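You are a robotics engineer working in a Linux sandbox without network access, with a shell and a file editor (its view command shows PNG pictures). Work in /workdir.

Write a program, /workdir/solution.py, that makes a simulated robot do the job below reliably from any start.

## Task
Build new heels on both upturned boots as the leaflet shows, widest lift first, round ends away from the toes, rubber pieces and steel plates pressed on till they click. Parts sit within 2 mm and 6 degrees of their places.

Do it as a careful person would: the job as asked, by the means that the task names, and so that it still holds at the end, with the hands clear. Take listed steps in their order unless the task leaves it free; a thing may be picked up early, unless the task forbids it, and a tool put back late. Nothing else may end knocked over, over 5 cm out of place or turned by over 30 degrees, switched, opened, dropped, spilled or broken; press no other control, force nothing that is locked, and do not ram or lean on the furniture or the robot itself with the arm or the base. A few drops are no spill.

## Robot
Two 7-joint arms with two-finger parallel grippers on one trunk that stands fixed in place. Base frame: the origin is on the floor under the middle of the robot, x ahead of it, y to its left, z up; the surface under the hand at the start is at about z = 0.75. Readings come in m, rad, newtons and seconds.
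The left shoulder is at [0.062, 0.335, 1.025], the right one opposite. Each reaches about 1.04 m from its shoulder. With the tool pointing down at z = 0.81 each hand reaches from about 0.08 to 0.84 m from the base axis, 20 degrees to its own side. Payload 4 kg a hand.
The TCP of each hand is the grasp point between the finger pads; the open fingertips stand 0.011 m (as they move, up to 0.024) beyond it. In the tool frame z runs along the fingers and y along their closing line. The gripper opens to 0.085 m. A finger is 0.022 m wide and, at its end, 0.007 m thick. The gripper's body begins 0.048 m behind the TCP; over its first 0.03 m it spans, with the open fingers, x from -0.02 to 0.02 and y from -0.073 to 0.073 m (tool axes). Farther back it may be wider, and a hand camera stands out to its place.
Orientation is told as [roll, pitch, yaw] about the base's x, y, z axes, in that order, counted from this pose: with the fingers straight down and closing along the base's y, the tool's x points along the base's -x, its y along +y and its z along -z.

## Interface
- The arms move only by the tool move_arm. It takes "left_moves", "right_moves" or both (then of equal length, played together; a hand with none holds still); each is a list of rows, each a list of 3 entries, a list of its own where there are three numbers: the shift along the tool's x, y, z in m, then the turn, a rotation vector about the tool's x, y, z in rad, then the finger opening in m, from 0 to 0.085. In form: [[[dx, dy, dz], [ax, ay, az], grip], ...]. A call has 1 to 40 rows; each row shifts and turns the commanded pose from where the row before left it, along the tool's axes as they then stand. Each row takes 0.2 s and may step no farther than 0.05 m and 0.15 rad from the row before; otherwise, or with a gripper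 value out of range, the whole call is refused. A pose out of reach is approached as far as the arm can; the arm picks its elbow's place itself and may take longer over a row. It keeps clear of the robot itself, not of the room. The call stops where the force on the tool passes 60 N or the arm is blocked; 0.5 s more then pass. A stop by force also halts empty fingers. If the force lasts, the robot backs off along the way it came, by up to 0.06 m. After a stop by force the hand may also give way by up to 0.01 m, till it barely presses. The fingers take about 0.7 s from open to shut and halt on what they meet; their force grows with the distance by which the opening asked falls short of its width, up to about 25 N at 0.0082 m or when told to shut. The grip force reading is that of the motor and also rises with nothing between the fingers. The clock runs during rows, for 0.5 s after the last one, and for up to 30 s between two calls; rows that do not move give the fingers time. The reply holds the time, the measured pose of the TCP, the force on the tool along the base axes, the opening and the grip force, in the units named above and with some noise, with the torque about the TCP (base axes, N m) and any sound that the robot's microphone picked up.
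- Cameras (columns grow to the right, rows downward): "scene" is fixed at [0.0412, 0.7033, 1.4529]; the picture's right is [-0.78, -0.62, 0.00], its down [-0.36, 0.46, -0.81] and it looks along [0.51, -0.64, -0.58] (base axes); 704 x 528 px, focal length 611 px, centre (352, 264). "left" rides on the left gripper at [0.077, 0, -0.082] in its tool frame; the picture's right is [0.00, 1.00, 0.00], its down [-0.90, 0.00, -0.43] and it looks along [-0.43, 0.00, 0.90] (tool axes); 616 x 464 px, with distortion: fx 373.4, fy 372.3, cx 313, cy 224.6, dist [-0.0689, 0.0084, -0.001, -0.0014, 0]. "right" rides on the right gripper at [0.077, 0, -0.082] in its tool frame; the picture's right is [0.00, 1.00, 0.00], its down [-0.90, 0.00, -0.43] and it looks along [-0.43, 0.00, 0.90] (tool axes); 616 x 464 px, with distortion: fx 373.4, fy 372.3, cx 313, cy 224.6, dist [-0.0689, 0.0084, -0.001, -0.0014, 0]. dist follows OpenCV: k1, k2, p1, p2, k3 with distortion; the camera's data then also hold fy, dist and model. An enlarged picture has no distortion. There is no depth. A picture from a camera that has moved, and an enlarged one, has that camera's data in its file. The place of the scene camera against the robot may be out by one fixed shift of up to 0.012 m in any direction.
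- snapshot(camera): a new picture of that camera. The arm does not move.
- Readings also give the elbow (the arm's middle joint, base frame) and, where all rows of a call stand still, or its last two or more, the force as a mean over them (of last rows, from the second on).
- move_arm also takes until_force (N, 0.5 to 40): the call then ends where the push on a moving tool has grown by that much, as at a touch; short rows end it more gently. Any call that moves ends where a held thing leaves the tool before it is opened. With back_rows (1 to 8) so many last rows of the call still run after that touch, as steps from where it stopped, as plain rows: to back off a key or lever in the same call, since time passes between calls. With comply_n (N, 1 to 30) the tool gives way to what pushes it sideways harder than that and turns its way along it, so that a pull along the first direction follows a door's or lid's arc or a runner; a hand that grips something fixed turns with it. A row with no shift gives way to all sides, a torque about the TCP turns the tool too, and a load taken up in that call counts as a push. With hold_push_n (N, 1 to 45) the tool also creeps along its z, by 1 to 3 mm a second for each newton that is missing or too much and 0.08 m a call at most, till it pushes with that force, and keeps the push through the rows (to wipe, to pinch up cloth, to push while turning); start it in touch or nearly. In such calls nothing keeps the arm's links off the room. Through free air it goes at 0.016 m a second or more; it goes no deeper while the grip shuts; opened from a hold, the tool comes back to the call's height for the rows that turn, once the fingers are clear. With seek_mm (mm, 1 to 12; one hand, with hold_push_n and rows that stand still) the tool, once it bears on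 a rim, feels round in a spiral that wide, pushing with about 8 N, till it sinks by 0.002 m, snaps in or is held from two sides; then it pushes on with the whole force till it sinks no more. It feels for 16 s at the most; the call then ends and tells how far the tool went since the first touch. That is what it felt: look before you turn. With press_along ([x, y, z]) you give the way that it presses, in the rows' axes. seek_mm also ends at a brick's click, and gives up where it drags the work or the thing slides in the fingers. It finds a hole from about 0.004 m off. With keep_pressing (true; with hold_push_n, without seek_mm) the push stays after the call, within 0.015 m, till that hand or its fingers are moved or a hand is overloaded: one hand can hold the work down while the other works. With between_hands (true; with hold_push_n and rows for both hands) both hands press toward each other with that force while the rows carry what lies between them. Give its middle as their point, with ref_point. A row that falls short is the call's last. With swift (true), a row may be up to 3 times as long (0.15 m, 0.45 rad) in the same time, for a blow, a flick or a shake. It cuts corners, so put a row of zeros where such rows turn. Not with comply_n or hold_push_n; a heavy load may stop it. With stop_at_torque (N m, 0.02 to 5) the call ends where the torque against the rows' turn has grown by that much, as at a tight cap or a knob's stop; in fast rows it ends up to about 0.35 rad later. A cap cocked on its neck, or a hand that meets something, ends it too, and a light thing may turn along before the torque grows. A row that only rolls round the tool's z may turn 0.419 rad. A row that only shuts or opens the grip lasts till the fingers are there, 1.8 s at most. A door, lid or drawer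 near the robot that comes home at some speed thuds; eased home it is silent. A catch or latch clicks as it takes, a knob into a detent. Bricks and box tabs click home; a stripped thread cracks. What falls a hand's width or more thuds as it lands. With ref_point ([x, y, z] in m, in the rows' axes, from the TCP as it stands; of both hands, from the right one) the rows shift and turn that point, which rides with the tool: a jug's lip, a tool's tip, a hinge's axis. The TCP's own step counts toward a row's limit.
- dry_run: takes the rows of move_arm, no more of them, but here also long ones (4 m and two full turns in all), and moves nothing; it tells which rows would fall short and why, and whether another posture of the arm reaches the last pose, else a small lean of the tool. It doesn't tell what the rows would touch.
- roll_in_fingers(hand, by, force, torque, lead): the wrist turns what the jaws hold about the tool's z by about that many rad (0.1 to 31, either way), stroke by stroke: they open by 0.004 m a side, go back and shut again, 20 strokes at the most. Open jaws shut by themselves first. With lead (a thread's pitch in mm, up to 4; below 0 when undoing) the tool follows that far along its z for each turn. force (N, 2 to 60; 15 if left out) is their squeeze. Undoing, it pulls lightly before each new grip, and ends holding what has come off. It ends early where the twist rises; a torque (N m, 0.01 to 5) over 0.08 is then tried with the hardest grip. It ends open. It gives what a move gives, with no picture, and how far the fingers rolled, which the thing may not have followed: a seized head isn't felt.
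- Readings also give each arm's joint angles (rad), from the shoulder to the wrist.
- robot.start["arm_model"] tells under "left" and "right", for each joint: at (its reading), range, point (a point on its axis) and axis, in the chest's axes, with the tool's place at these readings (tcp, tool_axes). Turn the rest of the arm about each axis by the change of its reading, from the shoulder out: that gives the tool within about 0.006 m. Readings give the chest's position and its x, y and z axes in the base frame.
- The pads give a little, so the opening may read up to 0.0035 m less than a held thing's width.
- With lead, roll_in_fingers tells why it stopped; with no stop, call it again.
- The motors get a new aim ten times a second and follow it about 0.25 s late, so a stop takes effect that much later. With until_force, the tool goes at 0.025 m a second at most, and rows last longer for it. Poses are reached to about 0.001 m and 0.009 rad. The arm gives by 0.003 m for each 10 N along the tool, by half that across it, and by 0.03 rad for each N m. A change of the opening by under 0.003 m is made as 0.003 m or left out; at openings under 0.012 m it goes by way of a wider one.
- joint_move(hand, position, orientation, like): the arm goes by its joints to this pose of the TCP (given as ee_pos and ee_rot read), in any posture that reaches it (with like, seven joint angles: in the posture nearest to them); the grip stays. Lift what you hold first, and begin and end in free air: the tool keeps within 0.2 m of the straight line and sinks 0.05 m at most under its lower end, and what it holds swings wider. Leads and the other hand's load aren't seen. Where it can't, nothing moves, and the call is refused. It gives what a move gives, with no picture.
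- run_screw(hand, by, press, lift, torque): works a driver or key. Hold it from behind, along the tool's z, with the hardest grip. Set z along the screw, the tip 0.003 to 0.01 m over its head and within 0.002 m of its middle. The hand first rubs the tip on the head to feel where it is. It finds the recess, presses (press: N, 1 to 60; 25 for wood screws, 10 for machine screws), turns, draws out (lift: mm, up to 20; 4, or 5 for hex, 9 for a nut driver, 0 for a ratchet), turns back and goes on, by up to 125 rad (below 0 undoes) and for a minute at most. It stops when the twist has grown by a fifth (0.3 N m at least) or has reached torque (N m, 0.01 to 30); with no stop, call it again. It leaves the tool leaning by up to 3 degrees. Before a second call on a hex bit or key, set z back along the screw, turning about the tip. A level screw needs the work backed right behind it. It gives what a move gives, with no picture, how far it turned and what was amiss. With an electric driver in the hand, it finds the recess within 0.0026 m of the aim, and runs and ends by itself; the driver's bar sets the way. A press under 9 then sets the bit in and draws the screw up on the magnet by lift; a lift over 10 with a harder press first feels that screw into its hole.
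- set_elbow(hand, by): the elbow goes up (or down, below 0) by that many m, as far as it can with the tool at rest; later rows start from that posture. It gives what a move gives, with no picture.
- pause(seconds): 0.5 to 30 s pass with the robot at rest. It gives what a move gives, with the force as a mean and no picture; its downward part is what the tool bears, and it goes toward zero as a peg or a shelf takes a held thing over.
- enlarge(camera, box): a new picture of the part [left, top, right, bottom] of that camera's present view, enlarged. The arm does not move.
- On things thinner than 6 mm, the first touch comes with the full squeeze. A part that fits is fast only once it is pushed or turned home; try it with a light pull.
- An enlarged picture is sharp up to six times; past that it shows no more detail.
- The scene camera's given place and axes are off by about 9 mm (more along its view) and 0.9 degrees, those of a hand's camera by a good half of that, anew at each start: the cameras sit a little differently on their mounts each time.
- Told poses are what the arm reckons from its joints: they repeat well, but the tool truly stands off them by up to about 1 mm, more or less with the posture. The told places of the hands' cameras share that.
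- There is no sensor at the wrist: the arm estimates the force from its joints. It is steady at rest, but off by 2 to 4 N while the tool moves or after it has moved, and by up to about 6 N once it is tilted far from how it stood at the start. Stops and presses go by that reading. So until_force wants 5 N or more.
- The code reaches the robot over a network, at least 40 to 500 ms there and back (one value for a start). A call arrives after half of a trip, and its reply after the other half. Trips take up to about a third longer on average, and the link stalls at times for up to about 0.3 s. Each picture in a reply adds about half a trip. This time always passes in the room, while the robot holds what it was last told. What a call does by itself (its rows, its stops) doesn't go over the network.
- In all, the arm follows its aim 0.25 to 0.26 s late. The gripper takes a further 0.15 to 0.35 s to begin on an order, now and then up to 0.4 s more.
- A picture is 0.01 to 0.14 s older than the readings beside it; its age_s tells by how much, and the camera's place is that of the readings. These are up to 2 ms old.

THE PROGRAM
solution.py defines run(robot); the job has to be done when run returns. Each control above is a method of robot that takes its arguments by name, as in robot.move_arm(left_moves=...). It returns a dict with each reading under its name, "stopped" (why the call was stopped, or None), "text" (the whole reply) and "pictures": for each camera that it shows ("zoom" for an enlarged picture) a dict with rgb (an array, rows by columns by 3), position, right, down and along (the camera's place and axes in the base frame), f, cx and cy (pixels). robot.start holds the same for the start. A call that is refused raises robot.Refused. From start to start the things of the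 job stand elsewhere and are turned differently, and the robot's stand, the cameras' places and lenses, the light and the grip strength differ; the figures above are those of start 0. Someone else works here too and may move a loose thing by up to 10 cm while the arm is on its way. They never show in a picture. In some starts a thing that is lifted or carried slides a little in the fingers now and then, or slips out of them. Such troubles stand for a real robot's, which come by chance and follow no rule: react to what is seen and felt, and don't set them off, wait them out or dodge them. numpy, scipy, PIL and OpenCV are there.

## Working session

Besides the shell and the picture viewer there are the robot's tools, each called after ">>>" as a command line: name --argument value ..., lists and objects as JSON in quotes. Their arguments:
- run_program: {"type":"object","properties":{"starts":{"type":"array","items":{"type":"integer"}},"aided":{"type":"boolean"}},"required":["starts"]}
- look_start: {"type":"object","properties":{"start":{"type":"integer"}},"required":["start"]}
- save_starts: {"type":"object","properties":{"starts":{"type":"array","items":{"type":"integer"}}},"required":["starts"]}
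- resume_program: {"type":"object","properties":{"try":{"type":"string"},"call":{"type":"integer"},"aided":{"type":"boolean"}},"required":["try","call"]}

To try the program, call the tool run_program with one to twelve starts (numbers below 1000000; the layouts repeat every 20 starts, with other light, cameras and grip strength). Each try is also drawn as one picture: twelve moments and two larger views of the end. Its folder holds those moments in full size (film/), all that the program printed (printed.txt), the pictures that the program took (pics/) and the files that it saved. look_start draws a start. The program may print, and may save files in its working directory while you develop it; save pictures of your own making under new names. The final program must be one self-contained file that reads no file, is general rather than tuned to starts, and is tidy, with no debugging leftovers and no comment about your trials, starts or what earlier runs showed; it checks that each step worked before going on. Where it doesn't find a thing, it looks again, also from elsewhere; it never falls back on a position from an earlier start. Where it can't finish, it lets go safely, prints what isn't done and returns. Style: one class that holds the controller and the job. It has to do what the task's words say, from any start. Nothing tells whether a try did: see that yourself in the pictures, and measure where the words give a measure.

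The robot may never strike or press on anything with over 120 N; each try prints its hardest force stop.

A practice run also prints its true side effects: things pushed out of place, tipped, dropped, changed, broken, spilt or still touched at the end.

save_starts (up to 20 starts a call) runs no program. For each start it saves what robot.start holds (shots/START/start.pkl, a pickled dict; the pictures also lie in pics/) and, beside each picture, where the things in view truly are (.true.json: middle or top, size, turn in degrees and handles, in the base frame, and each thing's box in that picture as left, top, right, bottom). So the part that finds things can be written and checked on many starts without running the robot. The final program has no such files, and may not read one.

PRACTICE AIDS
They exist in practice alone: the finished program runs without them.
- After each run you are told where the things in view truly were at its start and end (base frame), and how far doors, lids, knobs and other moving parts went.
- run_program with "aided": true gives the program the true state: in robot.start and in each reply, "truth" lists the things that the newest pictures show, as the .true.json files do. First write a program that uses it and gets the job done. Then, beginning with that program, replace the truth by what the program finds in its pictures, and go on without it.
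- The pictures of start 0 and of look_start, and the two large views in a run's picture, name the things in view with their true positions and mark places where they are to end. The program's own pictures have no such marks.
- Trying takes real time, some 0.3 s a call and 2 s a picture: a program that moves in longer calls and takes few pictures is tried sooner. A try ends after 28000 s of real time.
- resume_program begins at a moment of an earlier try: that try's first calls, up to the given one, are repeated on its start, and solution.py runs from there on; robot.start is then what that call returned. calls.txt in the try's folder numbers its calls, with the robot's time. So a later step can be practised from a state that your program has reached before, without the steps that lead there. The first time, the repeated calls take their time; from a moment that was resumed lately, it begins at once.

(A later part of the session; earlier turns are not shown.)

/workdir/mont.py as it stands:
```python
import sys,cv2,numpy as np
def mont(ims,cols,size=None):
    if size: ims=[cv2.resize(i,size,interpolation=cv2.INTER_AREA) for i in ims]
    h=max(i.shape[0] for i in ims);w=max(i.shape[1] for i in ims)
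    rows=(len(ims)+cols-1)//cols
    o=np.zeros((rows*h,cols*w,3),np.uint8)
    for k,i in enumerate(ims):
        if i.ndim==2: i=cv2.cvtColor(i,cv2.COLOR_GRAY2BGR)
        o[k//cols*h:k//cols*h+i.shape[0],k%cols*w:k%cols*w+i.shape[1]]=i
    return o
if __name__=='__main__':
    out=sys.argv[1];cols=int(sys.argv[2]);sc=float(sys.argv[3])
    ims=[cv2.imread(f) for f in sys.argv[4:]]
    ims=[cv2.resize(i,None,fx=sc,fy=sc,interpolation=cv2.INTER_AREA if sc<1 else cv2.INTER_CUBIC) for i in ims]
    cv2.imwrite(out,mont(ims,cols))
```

```bash
cd /workdir; awk 'NR%8==0' /tmp/top.log | tail -30; for d in runs/013_*; do echo $d $(tail -1 $d/calls.txt) $(grep -c TROUBLE $d/notes.txt) $(grep -c sought $d/notes.txt); done
```

```text
01:54:34 Mem: 3984 655 3235 13 314 3329 2.10 0.55 0.18 1/146 3013 9
01:57:14 Mem: 3984 1255 2524 13 426 2728 1.48 1.15 0.48 3/178 3125 21
01:59:54 Mem: 3984 1312 2414 13 481 2672 0.24 0.75 0.43 6/177 3182 21
02:02:34 Mem: 3984 1315 2444 13 450 2669 0.09 0.50 0.39 2/177 3238 21
02:05:15 Mem: 3984 1324 2462 13 423 2660 0.17 0.36 0.35 1/178 3296 21
02:07:55 Mem: 3984 1231 2553 13 426 2753 0.07 0.24 0.30 2/175 3353 20
02:10:35 Mem: 3984 1202 2681 13 328 2782 0.04 0.16 0.26 2/172 3418 19
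02:13:15 Mem: 3984 1166 2704 13 341 2818 0.03 0.11 0.22 2/172 3475 19
02:15:55 Mem: 3984 982 2829 13 401 3002 0.21 0.17 0.22 2/164 3532 17
02:18:35 Mem: 3984 951 2909 13 352 3033 0.22 0.17 0.20 2/157 3616 13
02:21:15 Mem: 3984 692 3215 13 305 3292 0.25 0.18 0.19 2/144 3692 8
02:23:55 Mem: 3984 478 3470 13 264 3506 0.15 0.17 0.18 1/133 3766 4
runs/013_start1 331 565.5 s move_arm 0 1
runs/013_start10 226 377.2 s move_arm 8 0
runs/013_start2 362 495.6 s move_arm 1 1
runs/013_start3 327 491.7 s move_arm 0 0
runs/013_start4 401 623.2 s move_arm 3 0
runs/013_start5 469 866.9 s move_arm 8 0
runs/013_start6 335 524.9 s move_arm 0 1
runs/013_start7 360 509.9 s move_arm 0 0
runs/013_start8 432 667.4 s move_arm 8 2
runs/013_start9 344 466.8 s move_arm 0 0
```

```bash
cd /workdir && ls && ls runs && wc -l core.py && cat mk.sh devtail.py lg.py rp.py
```

```text
__pycache__
base.py
c0.npy
core.py
core_v1.py
devtail.py
ld.py
lg.py
m0.py
m1.py
m2.py
m3.py
mk.sh
mont.py
pics
replay.py
rp.py
runs
shots
solution.py
start0
t.py
t_survey.py
tr.py
v
x.py
002_start1
003_start0
004_start0
005_start0
006_start0
007_start0
008_start0
009_start0
010_start0
011_start0
011_start1
012_start0
013_start1
013_start10
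013_start2
013_start3
013_start4
013_start5
013_start6
013_start7
013_start8
013_start9
928 core.py
#!/bin/bash
cd /workdir; cat core.py devtail.py $1 > solution.py; python3 -m py_compile solution.py


import pickle as _pk
def _fmt(t):
    if isinstance(t, SimpleNamespace) and hasattr(t, 'quality'):
        return '%s q%.2f s%.2f c%.2f %s' % (t.piece.name, t.quality, t.seen, t.likeness, _fmt(t.pose))
    if isinstance(t, np.ndarray) and t.shape == (4, 4):
        return '<%.1f %.1f %.1f | %.1f %.1f %.1f>' % (*(t[:3, 3] * 1000), *np.degrees(Rotation.from_matrix(t[:3, :3]).as_euler('xyz')))
    if isinstance(t, (np.ndarray, list)) and len(t) and not isinstance(t[0], str):
        return '[' + ' '.join('%.2f' % x for x in np.ravel(t)) + ']'
    if isinstance(t, float): return '%.4f' % t
    return str(t)[:300]
class _Log:
    def __init__(s, robot):
        s._r = robot; s.start = robot.start; s.Refused = robot.Refused; s.n = 0
        s.f = open('log.pkl', 'wb'); _pk.dump(('start', {}, dict(robot.start)), s.f)
    def __getattr__(s, k):
        def call(**a):
            r = getattr(s._r, k)(**a); s.n += 1
            _pk.dump((k, a, dict(r)), s.f); s.f.flush()
            return r
        return call
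class Dev(Cobbler):
    def note(self, *things):
        print('#%d' % self.robot.n, *[_fmt(t) for t in things], file=_out, flush=True)
    def locate(self, hand, piece, *a, **k):
        self.checkpoint()
        return super().locate(hand, piece, *a, **k)
    def checkpoint(self):
        _pk.dump({k: v for k, v in vars(self).items() if k not in ('robot', 'state')}, open('ck%d.pkl' % self.robot.n, 'wb'))
        self.note('checkpoint')
RESUME = None
def run(robot):
    global _out
    _out = open('notes.txt', 'w')
    if RESUME:
        import glob
        folder = '/workdir/runs/' + RESUME[0]
        start = _pk.load(open(folder + '/log.pkl', 'rb'))[2]
        now = robot.start
        robot.start = start
        log = _Log(robot); log.n = RESUME[1]
        c = Dev(log)
        vars(c).update(_pk.load(open(folder + '/ck%d.pkl' % RESUME[1], 'rb')))
        c.state = log.pause(seconds=0.5)
        return c.build()
    Dev(_Log(robot)).run()
import pickle,glob,cv2,numpy as np,sys
from mont import mont
def folder(run):
    a,_,b=str(run).partition('.')
    return glob.glob(f'runs/{int(a):03d}_start{b or "*"}')[0]
def load(run):
    d=folder(run); f=open(d+'/log.pkl','rb'); L=[]
    while True:
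        try: L.append(pickle.load(f))
        except Exception: break
    import re
    m=re.search(r'^RESUME=\("(\d+)_start(\d+)",(\d+)\)',open(d+'/solution.py').read(),re.M)
    if m: L=load(m[1]+'.'+m[2])[:int(m[3])+1]+L[1:]
    return L
def pics(L): return [(i,list(r['pictures'].values())[0]) for i,(k,a,r) in enumerate(L) if k in('snapshot','enlarge')]
if __name__=='__main__':
    L=load(sys.argv[1]); P=pics(L)
    if sys.argv[2].startswith('-'): P=P[int(sys.argv[2]):]
    elif ':' in sys.argv[2]: a,b=map(int,sys.argv[2].split(':')); P=[p for p in P if a<=p[0]<=b]
    else: P=[p for p in P if str(p[0]) in sys.argv[2].split(',')]
    sc=float(sys.argv[3]) if len(sys.argv)>3 else .75
    ims=[]
    for i,p in P:
        im=cv2.resize(cv2.cvtColor(p['rgb'],cv2.COLOR_RGB2BGR),None,fx=sc,fy=sc,interpolation=cv2.INTER_AREA if sc<1 else cv2.INTER_CUBIC); cv2.putText(im,str(i),(5,20),0,.6,(0,255,255),2); ims.append(im)
    cv2.imwrite('v/a.jpg',mont(ims,min(len(ims),max(1,int(1900/616/sc)))))
import sys,pickle
from lg import load,folder,pics
exec(open('solution.py').read())
class End(Exception): pass
class Replay:
    Refused=RuntimeError
    def __init__(s,L,stop=None): s.L=L; s.start=L[0][2]; s.n=0; s.stop=stop or len(L)-1
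    def __getattr__(s,k):
        def call(**a):
            if s.n>=s.stop: raise End()
            s.n+=1
            if s.L[s.n][0]!=k: print('DIVERGED at',s.n,k,s.L[s.n][0]); raise End()
            return s.L[s.n][2]
        return call
def at(L,c,i,hand=None):
    """view of logged snapshot i"""
    j=i
    while 'left_ee_pos' not in L[j][2]: j-=1
    c.state=L[j][2]; hand=L[i][1]['camera']
    return c.view(hand,list(L[i][2]['pictures'].values())[0])
def setup(run):
    """a controller with the run's calibration"""
    import glob,re
    L=load(run); c=Dev(Replay(L))
    for h in SIDE: c.view(h,L[0][2]['pictures'][h])
    cks=sorted(glob.glob(folder(run)+'/ck*.pkl'))
    if cks:
        ck=pickle.load(open(cks[0],'rb')); c.mount=ck['mount']; c.calibrated=ck['calibrated']; c.seat=ck['seat']; c.place=ck['place']
        return L,c
    for l in open(folder(run)+'/notes.txt'):
        m=re.match(r'#\d+ calibrated (\w+) \[(.*?)\]',l)
        if m:
            v=np.array(m[2].split(),float)/1000; c.mount[m[1]]=c.mount[m[1]]@frame(v[:3],v[3:6]); c.calibrated.add(m[1])
    return L,c
def draw(c,view,piece,pose,sc=2,col=(0,0,255),im=None):
    if im is None: im=cv2.resize(cv2.cvtColor(view.rgb.astype(np.uint8),cv2.COLOR_RGB2BGR),None,fx=sc,fy=sc,interpolation=cv2.INTER_CUBIC)
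    for u in c.project(view,apply(pose,piece.points)): cv2.circle(im,tuple(np.round((u+.5)*sc-.5).astype(int).tolist()),1,col,-1)
    return im
_out=sys.stdout
```

```bash
cd /workdir && sed -n 1,470p core.py
```

```text
"""Builds new heels on two upturned boots: three lifts, a rubber piece and a steel plate on each.

Poses are 4 x 4 matrices in the base frame. Every layer of a heel has its origin on its top face, on the axis of
the rear peg, with x toward the toes and z up, so a layer's place is the seat's pose raised by the stack's height.
"""
from itertools import chain, product
from types import SimpleNamespace

import cv2
import numpy as np
from scipy.ndimage import map_coordinates
from scipy.optimize import least_squares
from scipy.spatial.transform import Rotation

SIDE = {"left": 1, "right": -1}
TOOL_DOWN = np.diag([-1.0, 1.0, -1.0, 1.0])
OPEN = 0.085
PEG_HEIGHT = 0.024
PIN_LENGTH = 0.005
BENCH = 0.75
MAT_LEVEL = BENCH + 0.009
BLOCK_HEIGHT = 0.01
SEAT_LEVEL = BENCH + 0.173

# Boxes as pairs of opposite corners: a boot in its seat's frame, a hand behind its fingers in the tool frame.
BOOT = np.array([[(-0.04, -0.037, -0.17), (0.08, 0.037, 0.03)], [(0.08, -0.053, -0.1), (0.235, 0.053, 0.03)]])
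HAND = np.array([[(-0.02, -0.073, -0.1), (0.02, 0.073, -0.048)], [(-0.04, -0.04, -0.3), (0.04, 0.04, -0.078)],
                 [(0.04, -0.025, -0.125), (0.105, 0.025, -0.07)]])


def frame(shift=(0, 0, 0), turn=(0, 0, 0)):
    """The pose with this position and this rotation vector."""
    pose = np.eye(4)
    pose[:3, :3] = Rotation.from_rotvec(turn).as_matrix()
    pose[:3, 3] = shift
    return pose


def apply(pose, points):
    return np.asarray(points) @ pose[:3, :3].T + pose[:3, 3]


def between(first, second):
    """The second pose in the frame of the first."""
    return np.linalg.inv(first) @ second


def turn_of(pose):
    return Rotation.from_matrix(pose[:3, :3]).as_rotvec()


def yaw_of(pose):
    return np.arctan2(pose[1, 0], pose[0, 0])


def level(pose):
    return frame(pose[:3, 3], (0, 0, yaw_of(pose)))


def lean_of(pose):
    return np.arccos(np.clip(pose[2, 2], -1, 1))


def raised(pose, height):
    return frame((0, 0, height)) @ pose


def turned(pose, point, turn):
    """The pose turned about one of its own points."""
    return pose @ frame(point, turn) @ frame(-np.asarray(point))


def wrap(angle):
    return (angle + np.pi) % (2 * np.pi) - np.pi


def shape(name, radius, front, thick, holes, overhang, colour, spread):
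    """A flat piece with a round rear and a straight front.

    The fingertips that take it reach overhang beyond its underside; colour is told as in colour_features.
    """
    centre = -0.00045
    half, sides = (np.pi / 2, 14) if front > 0 else (np.arccos((centre - front) / radius), 10)
    angles = np.linspace(-half, half, sides + 1)
    outline = np.c_[centre - radius * np.cos(angles), -radius * np.sin(angles)]
    if front > 0:
        outline = np.r_[outline, [[front, -radius], [front, radius]]]
    points, normals = [], []
    for a, b in zip(outline, np.roll(outline, -1, axis=0)):
        length = np.linalg.norm(b - a)
        count = int(round(length / 0.002))
        for share in (np.arange(count) + 0.5) / count:
            points.append(a + share * (b - a))
            normals.append(np.array([b[1] - a[1], a[0] - b[0]]) / length)
    rim = len(points)
    for x, y, r in holes:
        for angle in np.arange(12) * np.pi / 6:
            out = np.array([np.cos(angle), np.sin(angle)])
            points.append((x, y) + r * out)
            normals.append(-out)
    flat = np.zeros(len(points))
    low, high = outline.min(axis=0), outline.max(axis=0)
    return SimpleNamespace(name=name, outline=outline, thick=thick, low=low, high=high, size=high - low,
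                           middle=np.r_[(low + high) / 2, 0], points=np.c_[points, flat], normals=np.c_[normals, flat],
                           is_rim=np.arange(len(points)) < rim, overhang=overhang,
                           colour=np.array(colour), spread=np.array(spread))


PEG_HOLES = [(0, 0, 0.003), (0.022, 0, 0.003)]
PIN_HOLES = [(-0.0145, 0.012, 0.002), (-0.0145, -0.012, 0.002)]
SEAT = shape("heel seat", 0.031, 0.034, 0.002, [], 0, (-0.05, 0.41, -0.25), (0.3, 0.09, 0.11))
WIDE = shape("wide lift", 0.0295, 0.034, 0.006, PEG_HOLES, 0.004, (-0.5, 0.58, -0.2), (0.35, 0.11, 0.11))
MEDIUM = shape("medium lift", 0.028, 0.034, 0.006, PEG_HOLES, 0.004, (0.37, 0.26, -0.1), (0.3, 0.11, 0.16))
NARROW = shape("narrow lift", 0.0265, 0.034, 0.006, PEG_HOLES, 0.004, (-0.19, 0.65, -0.56), (0.35, 0.16, 0.14))
RUBBER = shape("rubber piece", 0.026, 0.034, 0.008, PEG_HOLES + PIN_HOLES, 0.0005, (-1.05, 0.19, 0.1), (0.45, 0.12, 0.12))
PLATE = shape("steel plate", 0.0238, -0.0056, 0.004, [], 0.0015, (0.2, 0.19, 0.11), (0.6, 0.09, 0.11))
LAYERS = [WIDE, MEDIUM, NARROW, RUBBER, PLATE]
SNAP_FITS = (RUBBER.name, PLATE.name)


def as_held(piece, width):
    """The piece as it looks in fingers with this opening: rubber is squeezed, and the plate mirrors the pads."""
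    changes = {}
    if piece is RUBBER:
        scale = np.array([1, np.clip(width / piece.size[1], 0.8, 1), 1])
        changes = {"points": piece.points * scale, "outline": piece.outline * scale[:2]}
    if piece is PLATE:
        free = abs(piece.points[:, 1]) > 0.012
        changes = {name: getattr(piece, name)[free] for name in ("points", "normals", "is_rim")}
    return SimpleNamespace(**{**vars(piece), **changes})


class Trouble(Exception):
    """A step did not work."""


class Cobbler:
    def __init__(self, robot):
        self.robot = robot
        self.state = robot.start
        self.grip = {hand: OPEN for hand in SIDE}
        self.mount = {hand: between(self.tool(hand), self.camera_pose(robot.start["pictures"][hand])) for hand in SIDE}
        self.calibrated = set()
        self.mat = {}                               # the mat's colour in each camera
        self.home = {}                              # where each part lay on its block
        self.place = {}                             # where each loose part was last seen
        self.held = {}                              # the piece in each hand and its pose in the tool frame
        self.lost = set()                           # the hands that have dropped their piece
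        self.seat = {}
        self.extra = {hand: 0.0 for hand in SIDE}   # how much farther the fingertips reach than the camera reckons
        self.done = {hand: 0 for hand in SIDE}
        self.clicked = False

    # Moving

    def call(self, control, **arguments):
        """Uses a control of the robot, keeps its readings and listens for a click."""
        reply = getattr(self.robot, control)(**arguments)
        self.clicked |= any(sound in str(reply.get("heard")) for sound in ("snap", "click"))
        if "left_ee_pos" in reply:
            self.state = reply
        return reply

    def tool(self, hand):
        pose = frame(self.state[hand + "_ee_pos"])
        pose[:3, :3] = Rotation.from_euler("xyz", self.state[hand + "_ee_rot"]).as_matrix()
        return pose @ TOOL_DOWN

    def width(self, hand):
        return self.state[hand + "_width"]

    @staticmethod
    def tip(width):
        """How far the fingertips stand beyond the TCP at this opening: they swing on a link."""
        return 0.011 - 0.044 + np.sqrt(0.0575 ** 2 - (0.037 - (OPEN - width) / 2) ** 2)

    def send(self, hand, steps, **options):
        """Runs rows, each given as a pose in the frame of the row before."""
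        rows = [[step[:3, 3].tolist(), turn_of(step).tolist(), float(self.grip[hand])] for step in steps]
        for first in range(0, len(rows), 40):
            if self.call("move_arm", **{hand + "_moves": rows[first:first + 40]}, **options)["stopped"]:
                break
        return self.state["stopped"]

    def move(self, hand, *targets, step=0.04, rest=1, **options):
        """Goes through the poses on straight lines and tells why it was stopped, if it was."""
        pose, steps = self.tool(hand), []
        for target in targets:
            start = pose
            shift = target[:3, 3] - start[:3, 3]
            turn = turn_of(between(start, target))
            count = int(np.ceil(max(np.linalg.norm(shift) / step, np.linalg.norm(turn) / 0.14, 1e-3)))
            for share in np.arange(1, count + 1) / count:
                following = frame(shift * share) @ start @ frame(turn=turn * share)
                steps.append(between(pose, following))
                pose = following
        return self.send(hand, steps + [np.eye(4)] * rest, **options)

    def go(self, hand, *targets, **options):
        """A move through free air that has to arrive."""
        stopped = self.move(hand, *targets, **options)
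        if stopped:
            raise Trouble(f"the {hand} hand was stopped on its way: {stopped}")
        error = between(targets[-1], self.tool(hand))
        if np.linalg.norm(error[:3, 3]) > 0.02 or np.linalg.norm(turn_of(error)) > 0.08:
            raise Trouble(f"the {hand} hand did not reach its aim")

    def settle(self, hand, target, points, within, tries=6):
        """Corrects the pose until these points (tool frame) lie this near to where the target puts them."""
        for _ in range(tries):
            pose = self.tool(hand)
            error = apply(pose, points) - apply(target, points)
            if np.linalg.norm(error[:, :2], axis=1).max() < within and abs(error[:, 2].mean()) < 0.0006:
                return
            step = between(pose, target)
            self.send(hand, [frame(0.7 * step[:3, 3], 0.5 * turn_of(step)), np.eye(4)])

    def rise(self, hand, by):
        return self.move(hand, raised(self.tool(hand), by), step=0.025)

    def set_grip(self, hand, width):
        self.grip[hand] = float(np.clip(width, 0, OPEN))
        self.send(hand, [np.eye(4)])

    def wrist_after(self, hand, pose):
        """The last joint's angle once the tool has swung about the vertical to this pose, and that swing."""
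        model = self.robot.start["arm_model"][hand]
        sense = -np.sign(np.dot(model["axis"][-1], model["tool_axes"][2]))
        swing = wrap(yaw_of(pose) - yaw_of(self.tool(hand)))
        angle = self.state[hand + "_joint angles"][-1]
        if abs(angle + sense * swing) > np.pi:
            swing -= np.sign(swing) * 2 * np.pi
        return angle + sense * swing, swing

    def travel(self, hand, target):
        """Goes to a pose: up to a safe height, across while turning the way that the wrist allows, then down."""
        start = self.tool(hand)
        height = max(start[2, 3], target[2, 3], self.safe_height(start, target))
        up, above = (raised(pose, height - pose[2, 3]) for pose in (start, target))
        swing = self.wrist_after(hand, target)[1]
        way = [up]
        if abs(swing) > 2:
            for share in (1 / 3, 2 / 3):
                position = up[:3, 3] + share * (above[:3, 3] - up[:3, 3])
                way.append(frame(position, (0, 0, yaw_of(up @ TOOL_DOWN) + share * swing)) @ TOOL_DOWN)
        self.go(hand, *way, above, target)

    def safe_height(self, start, target):
        """The height of the TCP at which a hand passes from one pose to the other."""
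        way = np.linspace(start[:3, 3], target[:3, 3], 12)
        for seat in self.seat.values():
            local = apply(np.linalg.inv(seat), way)
            if np.any((abs(local[:, 1]) < 0.16) & (local[:, 0] > -0.15)):
                return seat[2, 3] + 0.075
        return BENCH + (0.11 if self.seat else 0.26)

    def clearance(self, pose, width):
        """How far a hand with this opening stays from the boots."""
        half = width / 2 + 0.012
        boxes = np.r_[HAND, [[(-0.011, -half, -0.048), (0.011, half, self.tip(width))]]]
        shares = np.array(list(product(np.linspace(0, 1, 5), repeat=3)))
        points = apply(pose, np.concatenate([low + shares * (high - low) for low, high in boxes]))
        local = np.concatenate([apply(np.linalg.inv(seat), points) for seat in self.seat.values()])
        return min(np.maximum(low - local, local - high).max(axis=1).min() for low, high in BOOT)

    def park(self, hand):
        """Takes the hand up over its own parts, out of the other's way."""
        if not self.home:
            return
        x, y, _ = np.mean([self.home[hand, piece.name][:3, 3] for piece in LAYERS], axis=0)
        yaw = yaw_of(self.tool(hand) @ TOOL_DOWN)
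        self.travel(hand, frame((x - 0.03, y + SIDE[hand] * 0.07, BENCH + 0.29), (0, 0, yaw)) @ TOOL_DOWN)

    # Seeing

    @staticmethod
    def camera_pose(picture):
        pose = frame(picture["position"])
        pose[:3, :3] = Rotation.from_matrix(np.array([picture[k] for k in ("right", "down", "along")]).T).as_matrix()
        return pose

    def view(self, hand, picture):
        rgb = np.asarray(picture["rgb"], np.float32)
        view = SimpleNamespace(hand=hand, rgb=rgb, soft=cv2.GaussianBlur(rgb, (0, 0), 0.7), tool=self.tool(hand),
                               focal=np.array([picture["f"], picture.get("fy", picture["f"])]),
                               centre=np.array([picture["cx"], picture["cy"]]), dist=picture.get("dist", [0] * 5),
                               width=self.width(hand), held=self.held.get(hand))
        if hand not in self.mat:
            pixels = rgb[::4, ::4].reshape(-1, 3)
            red, green, blue = pixels.T
            mat = pixels[(green > 1.08 * red) & (green < 1.45 * red) & (green > 0.97 * blue) & (green > 60)]
            if len(mat) > 0.05 * len(pixels):
                self.mat[hand] = np.median(mat, axis=0)
        return view

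    def look(self, hand):
        self.call("pause", seconds=0.5)
        return self.view(hand, self.call("snapshot", camera=hand)["pictures"][hand])

    def viewpoint(self, hand, point, distance, yaw, tilt=0.0):
        """The tool pose whose camera looks at the point from this distance."""
        pose = frame(turn=(0, 0, yaw)) @ frame(turn=(0, tilt, 0)) @ TOOL_DOWN
        return frame(point - apply(pose @ self.mount[hand], (0, 0, distance))) @ pose

    def project(self, view, points, mount=None):
        camera = view.tool @ (self.mount[view.hand] if mount is None else mount)
        local = (points - camera[:3, 3]) @ camera[:3, :3]
        x, y = np.clip(local[:, :2] / np.maximum(local[:, 2:], 1e-3), -1.5, 1.5).T
        k1, k2, p1, p2, k3 = view.dist
        r2 = x * x + y * y
        gain = 1 + r2 * (k1 + r2 * (k2 + r2 * k3))
        return view.centre + view.focal * np.c_[x * gain + 2 * p1 * x * y + p2 * (r2 + 2 * x * x),
                                                y * gain + 2 * p2 * x * y + p1 * (r2 + 2 * y * y)]

    def visible(self, view, points, in_hand=False):
        """Which points lie in the picture and are not behind the fingers or what these hold."""
        pixels = self.project(view, points)
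        seen = np.all((pixels > 4) & (pixels < np.array(view.rgb.shape[1::-1]) - 5), axis=1)
        if in_hand:
            return seen
        half, tip = view.width / 2, self.tip(view.width)
        margin = 0.001 if view.hand in self.calibrated else 0.006
        finger = [((-0.011, half, tip - 0.04), (0.011, half + 0.008, tip)),
                  ((-0.008, half, tip - 0.04), (0.008, half + 0.015, tip - 0.005)),
                  ((-0.02, half, tip - 0.08), (0.02, half + 0.04, tip - 0.036))]
        boxes = [(view.tool, np.array(box) * (1, side, 1)) for box in finger for side in (1, -1)]
        if view.held:
            piece, pose = view.held
            boxes.append((view.tool @ pose, np.array([[*piece.low, -piece.thick], [*piece.high, 0]])))
        eye = (view.tool @ self.mount[view.hand])[:3, 3]
        for pose, box in boxes:
            inverse = np.linalg.inv(pose)
            origin = apply(inverse, eye)
            rays = apply(inverse, points) - origin + 1e-9
            near, far = (box.min(axis=0) - margin - origin) / rays, (box.max(axis=0) + margin - origin) / rays
            seen &= np.minimum(near, far).max(axis=1) > np.minimum(np.maximum(near, far).min(axis=1), 1)
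        return seen

    def colour_features(self, hand, rgb):
        """Brightness, redness and blueness as logarithms, relative to the mat as this camera shows it."""
        logs = np.log((rgb + 2) / self.mat.get(hand, np.array([122.0, 143.0, 130.0])))
        return np.stack([logs.mean(axis=-1), logs[..., 0] - logs[..., 1], logs[..., 2] - logs[..., 1]], axis=-1)

    def likeness(self, hand, piece, rgb):
        distance = (((self.colour_features(hand, rgb) - piece.colour) / piece.spread) ** 2).sum(axis=-1)
        return np.exp(-0.25 * distance)

    def candidates(self, view, piece, around, reach, swing, count, in_hand=False):
        """Slides the piece's outline over the picture, flattened onto the plane of a pose; gives the best poses."""
        pitch = 0.0007 if reach < 0.02 else 0.001 if reach < 0.05 else 0.002
        border = int(np.linalg.norm(piece.size) / 2 / pitch) + 4
        half = int(reach / pitch) + border
        plane = around @ frame(piece.middle)
        ticks = np.arange(-half, half + 1) * pitch
        grid = apply(plane, np.stack([*np.meshgrid(ticks, ticks), np.zeros((len(ticks),) * 2)], axis=-1).reshape(-1, 3))
        pixels = self.project(view, grid).reshape(len(ticks), -1, 2).astype(np.float32)
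        flat = cv2.remap(view.soft, pixels, None, cv2.INTER_LINEAR, borderMode=cv2.BORDER_REPLICATE)
        coarse = grid.reshape(len(ticks), -1, 3)[::3, ::3]
        seen = self.visible(view, coarse.reshape(-1, 3), in_hand).reshape(coarse.shape[:2])
        seen = seen.repeat(3, axis=0).repeat(3, axis=1)[:len(ticks), :len(ticks)]
        dy, dx = np.gradient(np.log(flat + 15), axis=(0, 1))
        strength = (dx * dx + dy * dy).sum(axis=2) + 0.1 ** 2
        edges = np.dstack([(dx * dx - dy * dy).sum(axis=2) / strength, 2 * (dx * dy).sum(axis=2) / strength])
        field = np.dstack([cv2.GaussianBlur(edges, (0, 0), 0.7), self.likeness(view.hand, piece, flat) - 0.3])
        field = (field * seen[..., None]).astype(np.float32)
        yaws = np.arange(-swing, swing + 1e-6, np.radians(3 if swing < 0.3 else 6))
        scores = []
        for yaw in yaws:
            turn = frame(turn=(0, 0, yaw))
            kernel = np.zeros((2 * border + 1, 2 * border + 1, 3), np.float32)
            columns, rows = np.round(apply(turn, piece.points - piece.middle)[:, :2] / pitch + border).astype(int).T
            angles = 2 * (np.arctan2(piece.normals[:, 1], piece.normals[:, 0]) + yaw)
            kernel[rows, columns, :2] = np.c_[np.cos(angles), np.sin(angles)] / len(angles)
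            corners = (piece.outline - piece.middle[:2]) @ turn[:2, :2].T / pitch + border
            inside = cv2.fillConvexPoly(np.zeros(kernel.shape[:2], np.float32), np.round(corners).astype(np.int32), 1)
            kernel[..., 2] = inside / inside.sum()
            scores.append(cv2.matchTemplate(field, kernel, cv2.TM_CCORR))
        best, which = np.max(scores, axis=0), np.argmax(scores, axis=0)
        found = []
        while len(found) < count and best.max() > 0.3:
            row, column = np.unravel_index(best.argmax(), best.shape)
            shift = (ticks[column + border], ticks[row + border], 0)
            found.append(plane @ frame(shift, (0, 0, yaws[which[row, column]])) @ frame(-piece.middle))
            cv2.circle(best, (int(column), int(row)), int(piece.size.min() / 2 / pitch), 0, -1)
        return found

    def match_edges(self, view, piece, pose, reach, in_hand):
        """Finds, across each visible point of the piece's edges, the nearest clear edge of the picture."""
        eye = apply(np.linalg.inv(pose), (view.tool @ self.mount[view.hand])[:3, 3])
        toward = eye - piece.points
        scale = view.focal[0] / np.linalg.norm(eye - piece.middle)
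        wall = piece.is_rim * piece.thick * scale * (toward * piece.normals).sum(axis=1) / np.linalg.norm(toward, axis=1)
        wall *= piece.name != PLATE.name        # its bright wall mirrors the surroundings and shows no lower edge
        tops, bottoms = (wall < 0.3) | (wall > 4), wall >= 0.3
        index = np.r_[np.flatnonzero(tops), np.flatnonzero(bottoms)]
        points = np.r_[piece.points[tops], piece.points[bottoms] - (0, 0, piece.thick)]
        seen = self.visible(view, apply(pose, points), in_hand)
        index, points = index[seen], points[seen]
        if len(index) < 12:
            return None
        normals = piece.normals[index]
        pixels = self.project(view, apply(pose, points))
        along = self.project(view, apply(pose, points + 1e-4 * np.cross((0, 0, 1), normals))) - pixels
        along /= np.linalg.norm(along, axis=1, keepdims=True)
        across = along[:, ::-1] * (-1, 1)
        span = max(reach * scale, 1.5)
        offsets = np.arange(-np.ceil(span) - 1.5, np.ceil(span) + 1.6, 0.5)
        sideways = np.array([-1.0, 0.0, 1.0])[:, None] * np.where(piece.is_rim[index], 1.5, 0.7)
        samples = (pixels + sideways[..., None] * along)[:, :, None] + offsets[:, None] * across[:, None]
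        profile = np.stack([map_coordinates(view.soft[..., k], [samples[..., 1], samples[..., 0]], order=1,
                                            mode="nearest").mean(axis=0) for k in range(3)], axis=-1)
        slope = np.linalg.norm(profile[:, 4:] - profile[:, :-4], axis=-1)
        before, middle, after = slope[:, :-2], slope[:, 1:-1], slope[:, 2:]
        score = (middle >= before) * (middle > after) * (middle > 5) * middle / (middle + 20)
        score *= np.exp(-0.5 * (offsets[3:-3] / span) ** 2)
        pick = np.arange(len(index)), score.argmax(axis=1)
        bend = np.minimum(before[pick] - 2 * middle[pick] + after[pick], -1e-6)
        offset = offsets[3:-3][pick[1]] + 0.25 * np.clip((before[pick] - after[pick]) / bend, -1, 1)
        return SimpleNamespace(view=view, points=points, index=index, across=across, scale=scale,
                               pixels=pixels + offset[:, None] * across, offset=offset,
                               weight=(score[pick] > 0) * middle[pick] / (middle[pick] + 20))

    def misfit(self, match, pose, mount=None):
        return ((self.project(match.view, apply(pose, match.points), mount) - match.pixels) * match.across).sum(axis=1)

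    def fit(self, views, piece, guess, lean=0.005, height=0.01, reach=0.002, in_hand=False):
        """Refines a pose on the edges in the views; lean and height tell how far these may differ from the guess."""
        prior = 1 / np.array([0.05, 0.05, height, *np.broadcast_to(lean, 2), 1, 0.3])
        change = np.zeros(7)

        def pose_of(values):
            return guess @ frame(piece.middle + values[:3], values[3:6]) @ frame(-piece.middle)

        def errors(values):
            return np.concatenate([self.misfit(match, pose_of(values)) + values[6] for match in matches])

        for span in np.geomspace(reach, 0.0005, 4):
            matches = [m for m in (self.match_edges(v, piece, pose_of(change), span, in_hand) for v in views) if m]
            if not matches:
                return None
            weight = np.concatenate([match.weight for match in matches])
            soft = np.concatenate([np.full(len(m.weight), max(0.4 * span * m.scale, 0.4)) for m in matches])
            for _ in range(4):
                error = errors(change)
                jacobian = np.array([(errors(change + 1e-6 * axis) - error) / 1e-6 for axis in np.eye(7)]).T
                weighted = jacobian.T * (weight / (1 + (error / soft) ** 2) ** 2)
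                change -= np.linalg.solve(weighted @ jacobian + np.diag(prior ** 2), weighted @ error + prior ** 2 * change)
        pose = pose_of(change)
        seen, hit = np.zeros((2, len(matches), len(piece.points)), bool)
        for k, match in enumerate(matches):
            close = abs(self.misfit(match, pose) + change[6]) < max(0.0003 * match.scale, 0.7)
            match.weight = match.weight * close
            seen[k, match.index] = True
            hit[k, match.index[match.weight > 0]] = True
        face = apply(pose, piece.middle + np.r_[0.7 * (piece.points - piece.middle)[piece.is_rim]])
        pixels = self.project(matches[0].view, face[self.visible(matches[0].view, face, in_hand)]).astype(int)
        colour = np.median(matches[0].view.soft[pixels[:, 1], pixels[:, 0]], axis=0) if len(pixels) else np.zeros(3)
        return SimpleNamespace(piece=piece, pose=pose, matches=matches, seen=seen.any(axis=0).mean(),
                               quality=hit.sum() / seen.sum(), likeness=self.likeness(views[0].hand, piece, colour))

    def find(self, view, piece, around, radius, swing=np.pi, count=1, least=0.75, in_hand=False, **freedom):
        """The sound fits of the piece near a pose, the best first."""
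        guesses = self.candidates(view, piece, around, radius, swing, count + 1, in_hand)
        fits = [self.fit([view], piece, guess, in_hand=in_hand, **freedom) for guess in guesses]
        sound = [f for f in fits if f and f.seen > 0.6 and f.quality > least and f.likeness > 0.25]
        return sorted(sound, key=lambda f: -f.quality * f.seen)[:count]

    def find_leaning(self, view, piece, around, radius, swing, leans, **options):
        """The best fit of a piece that may lean in one of these ways, or None."""
        fits = []
```

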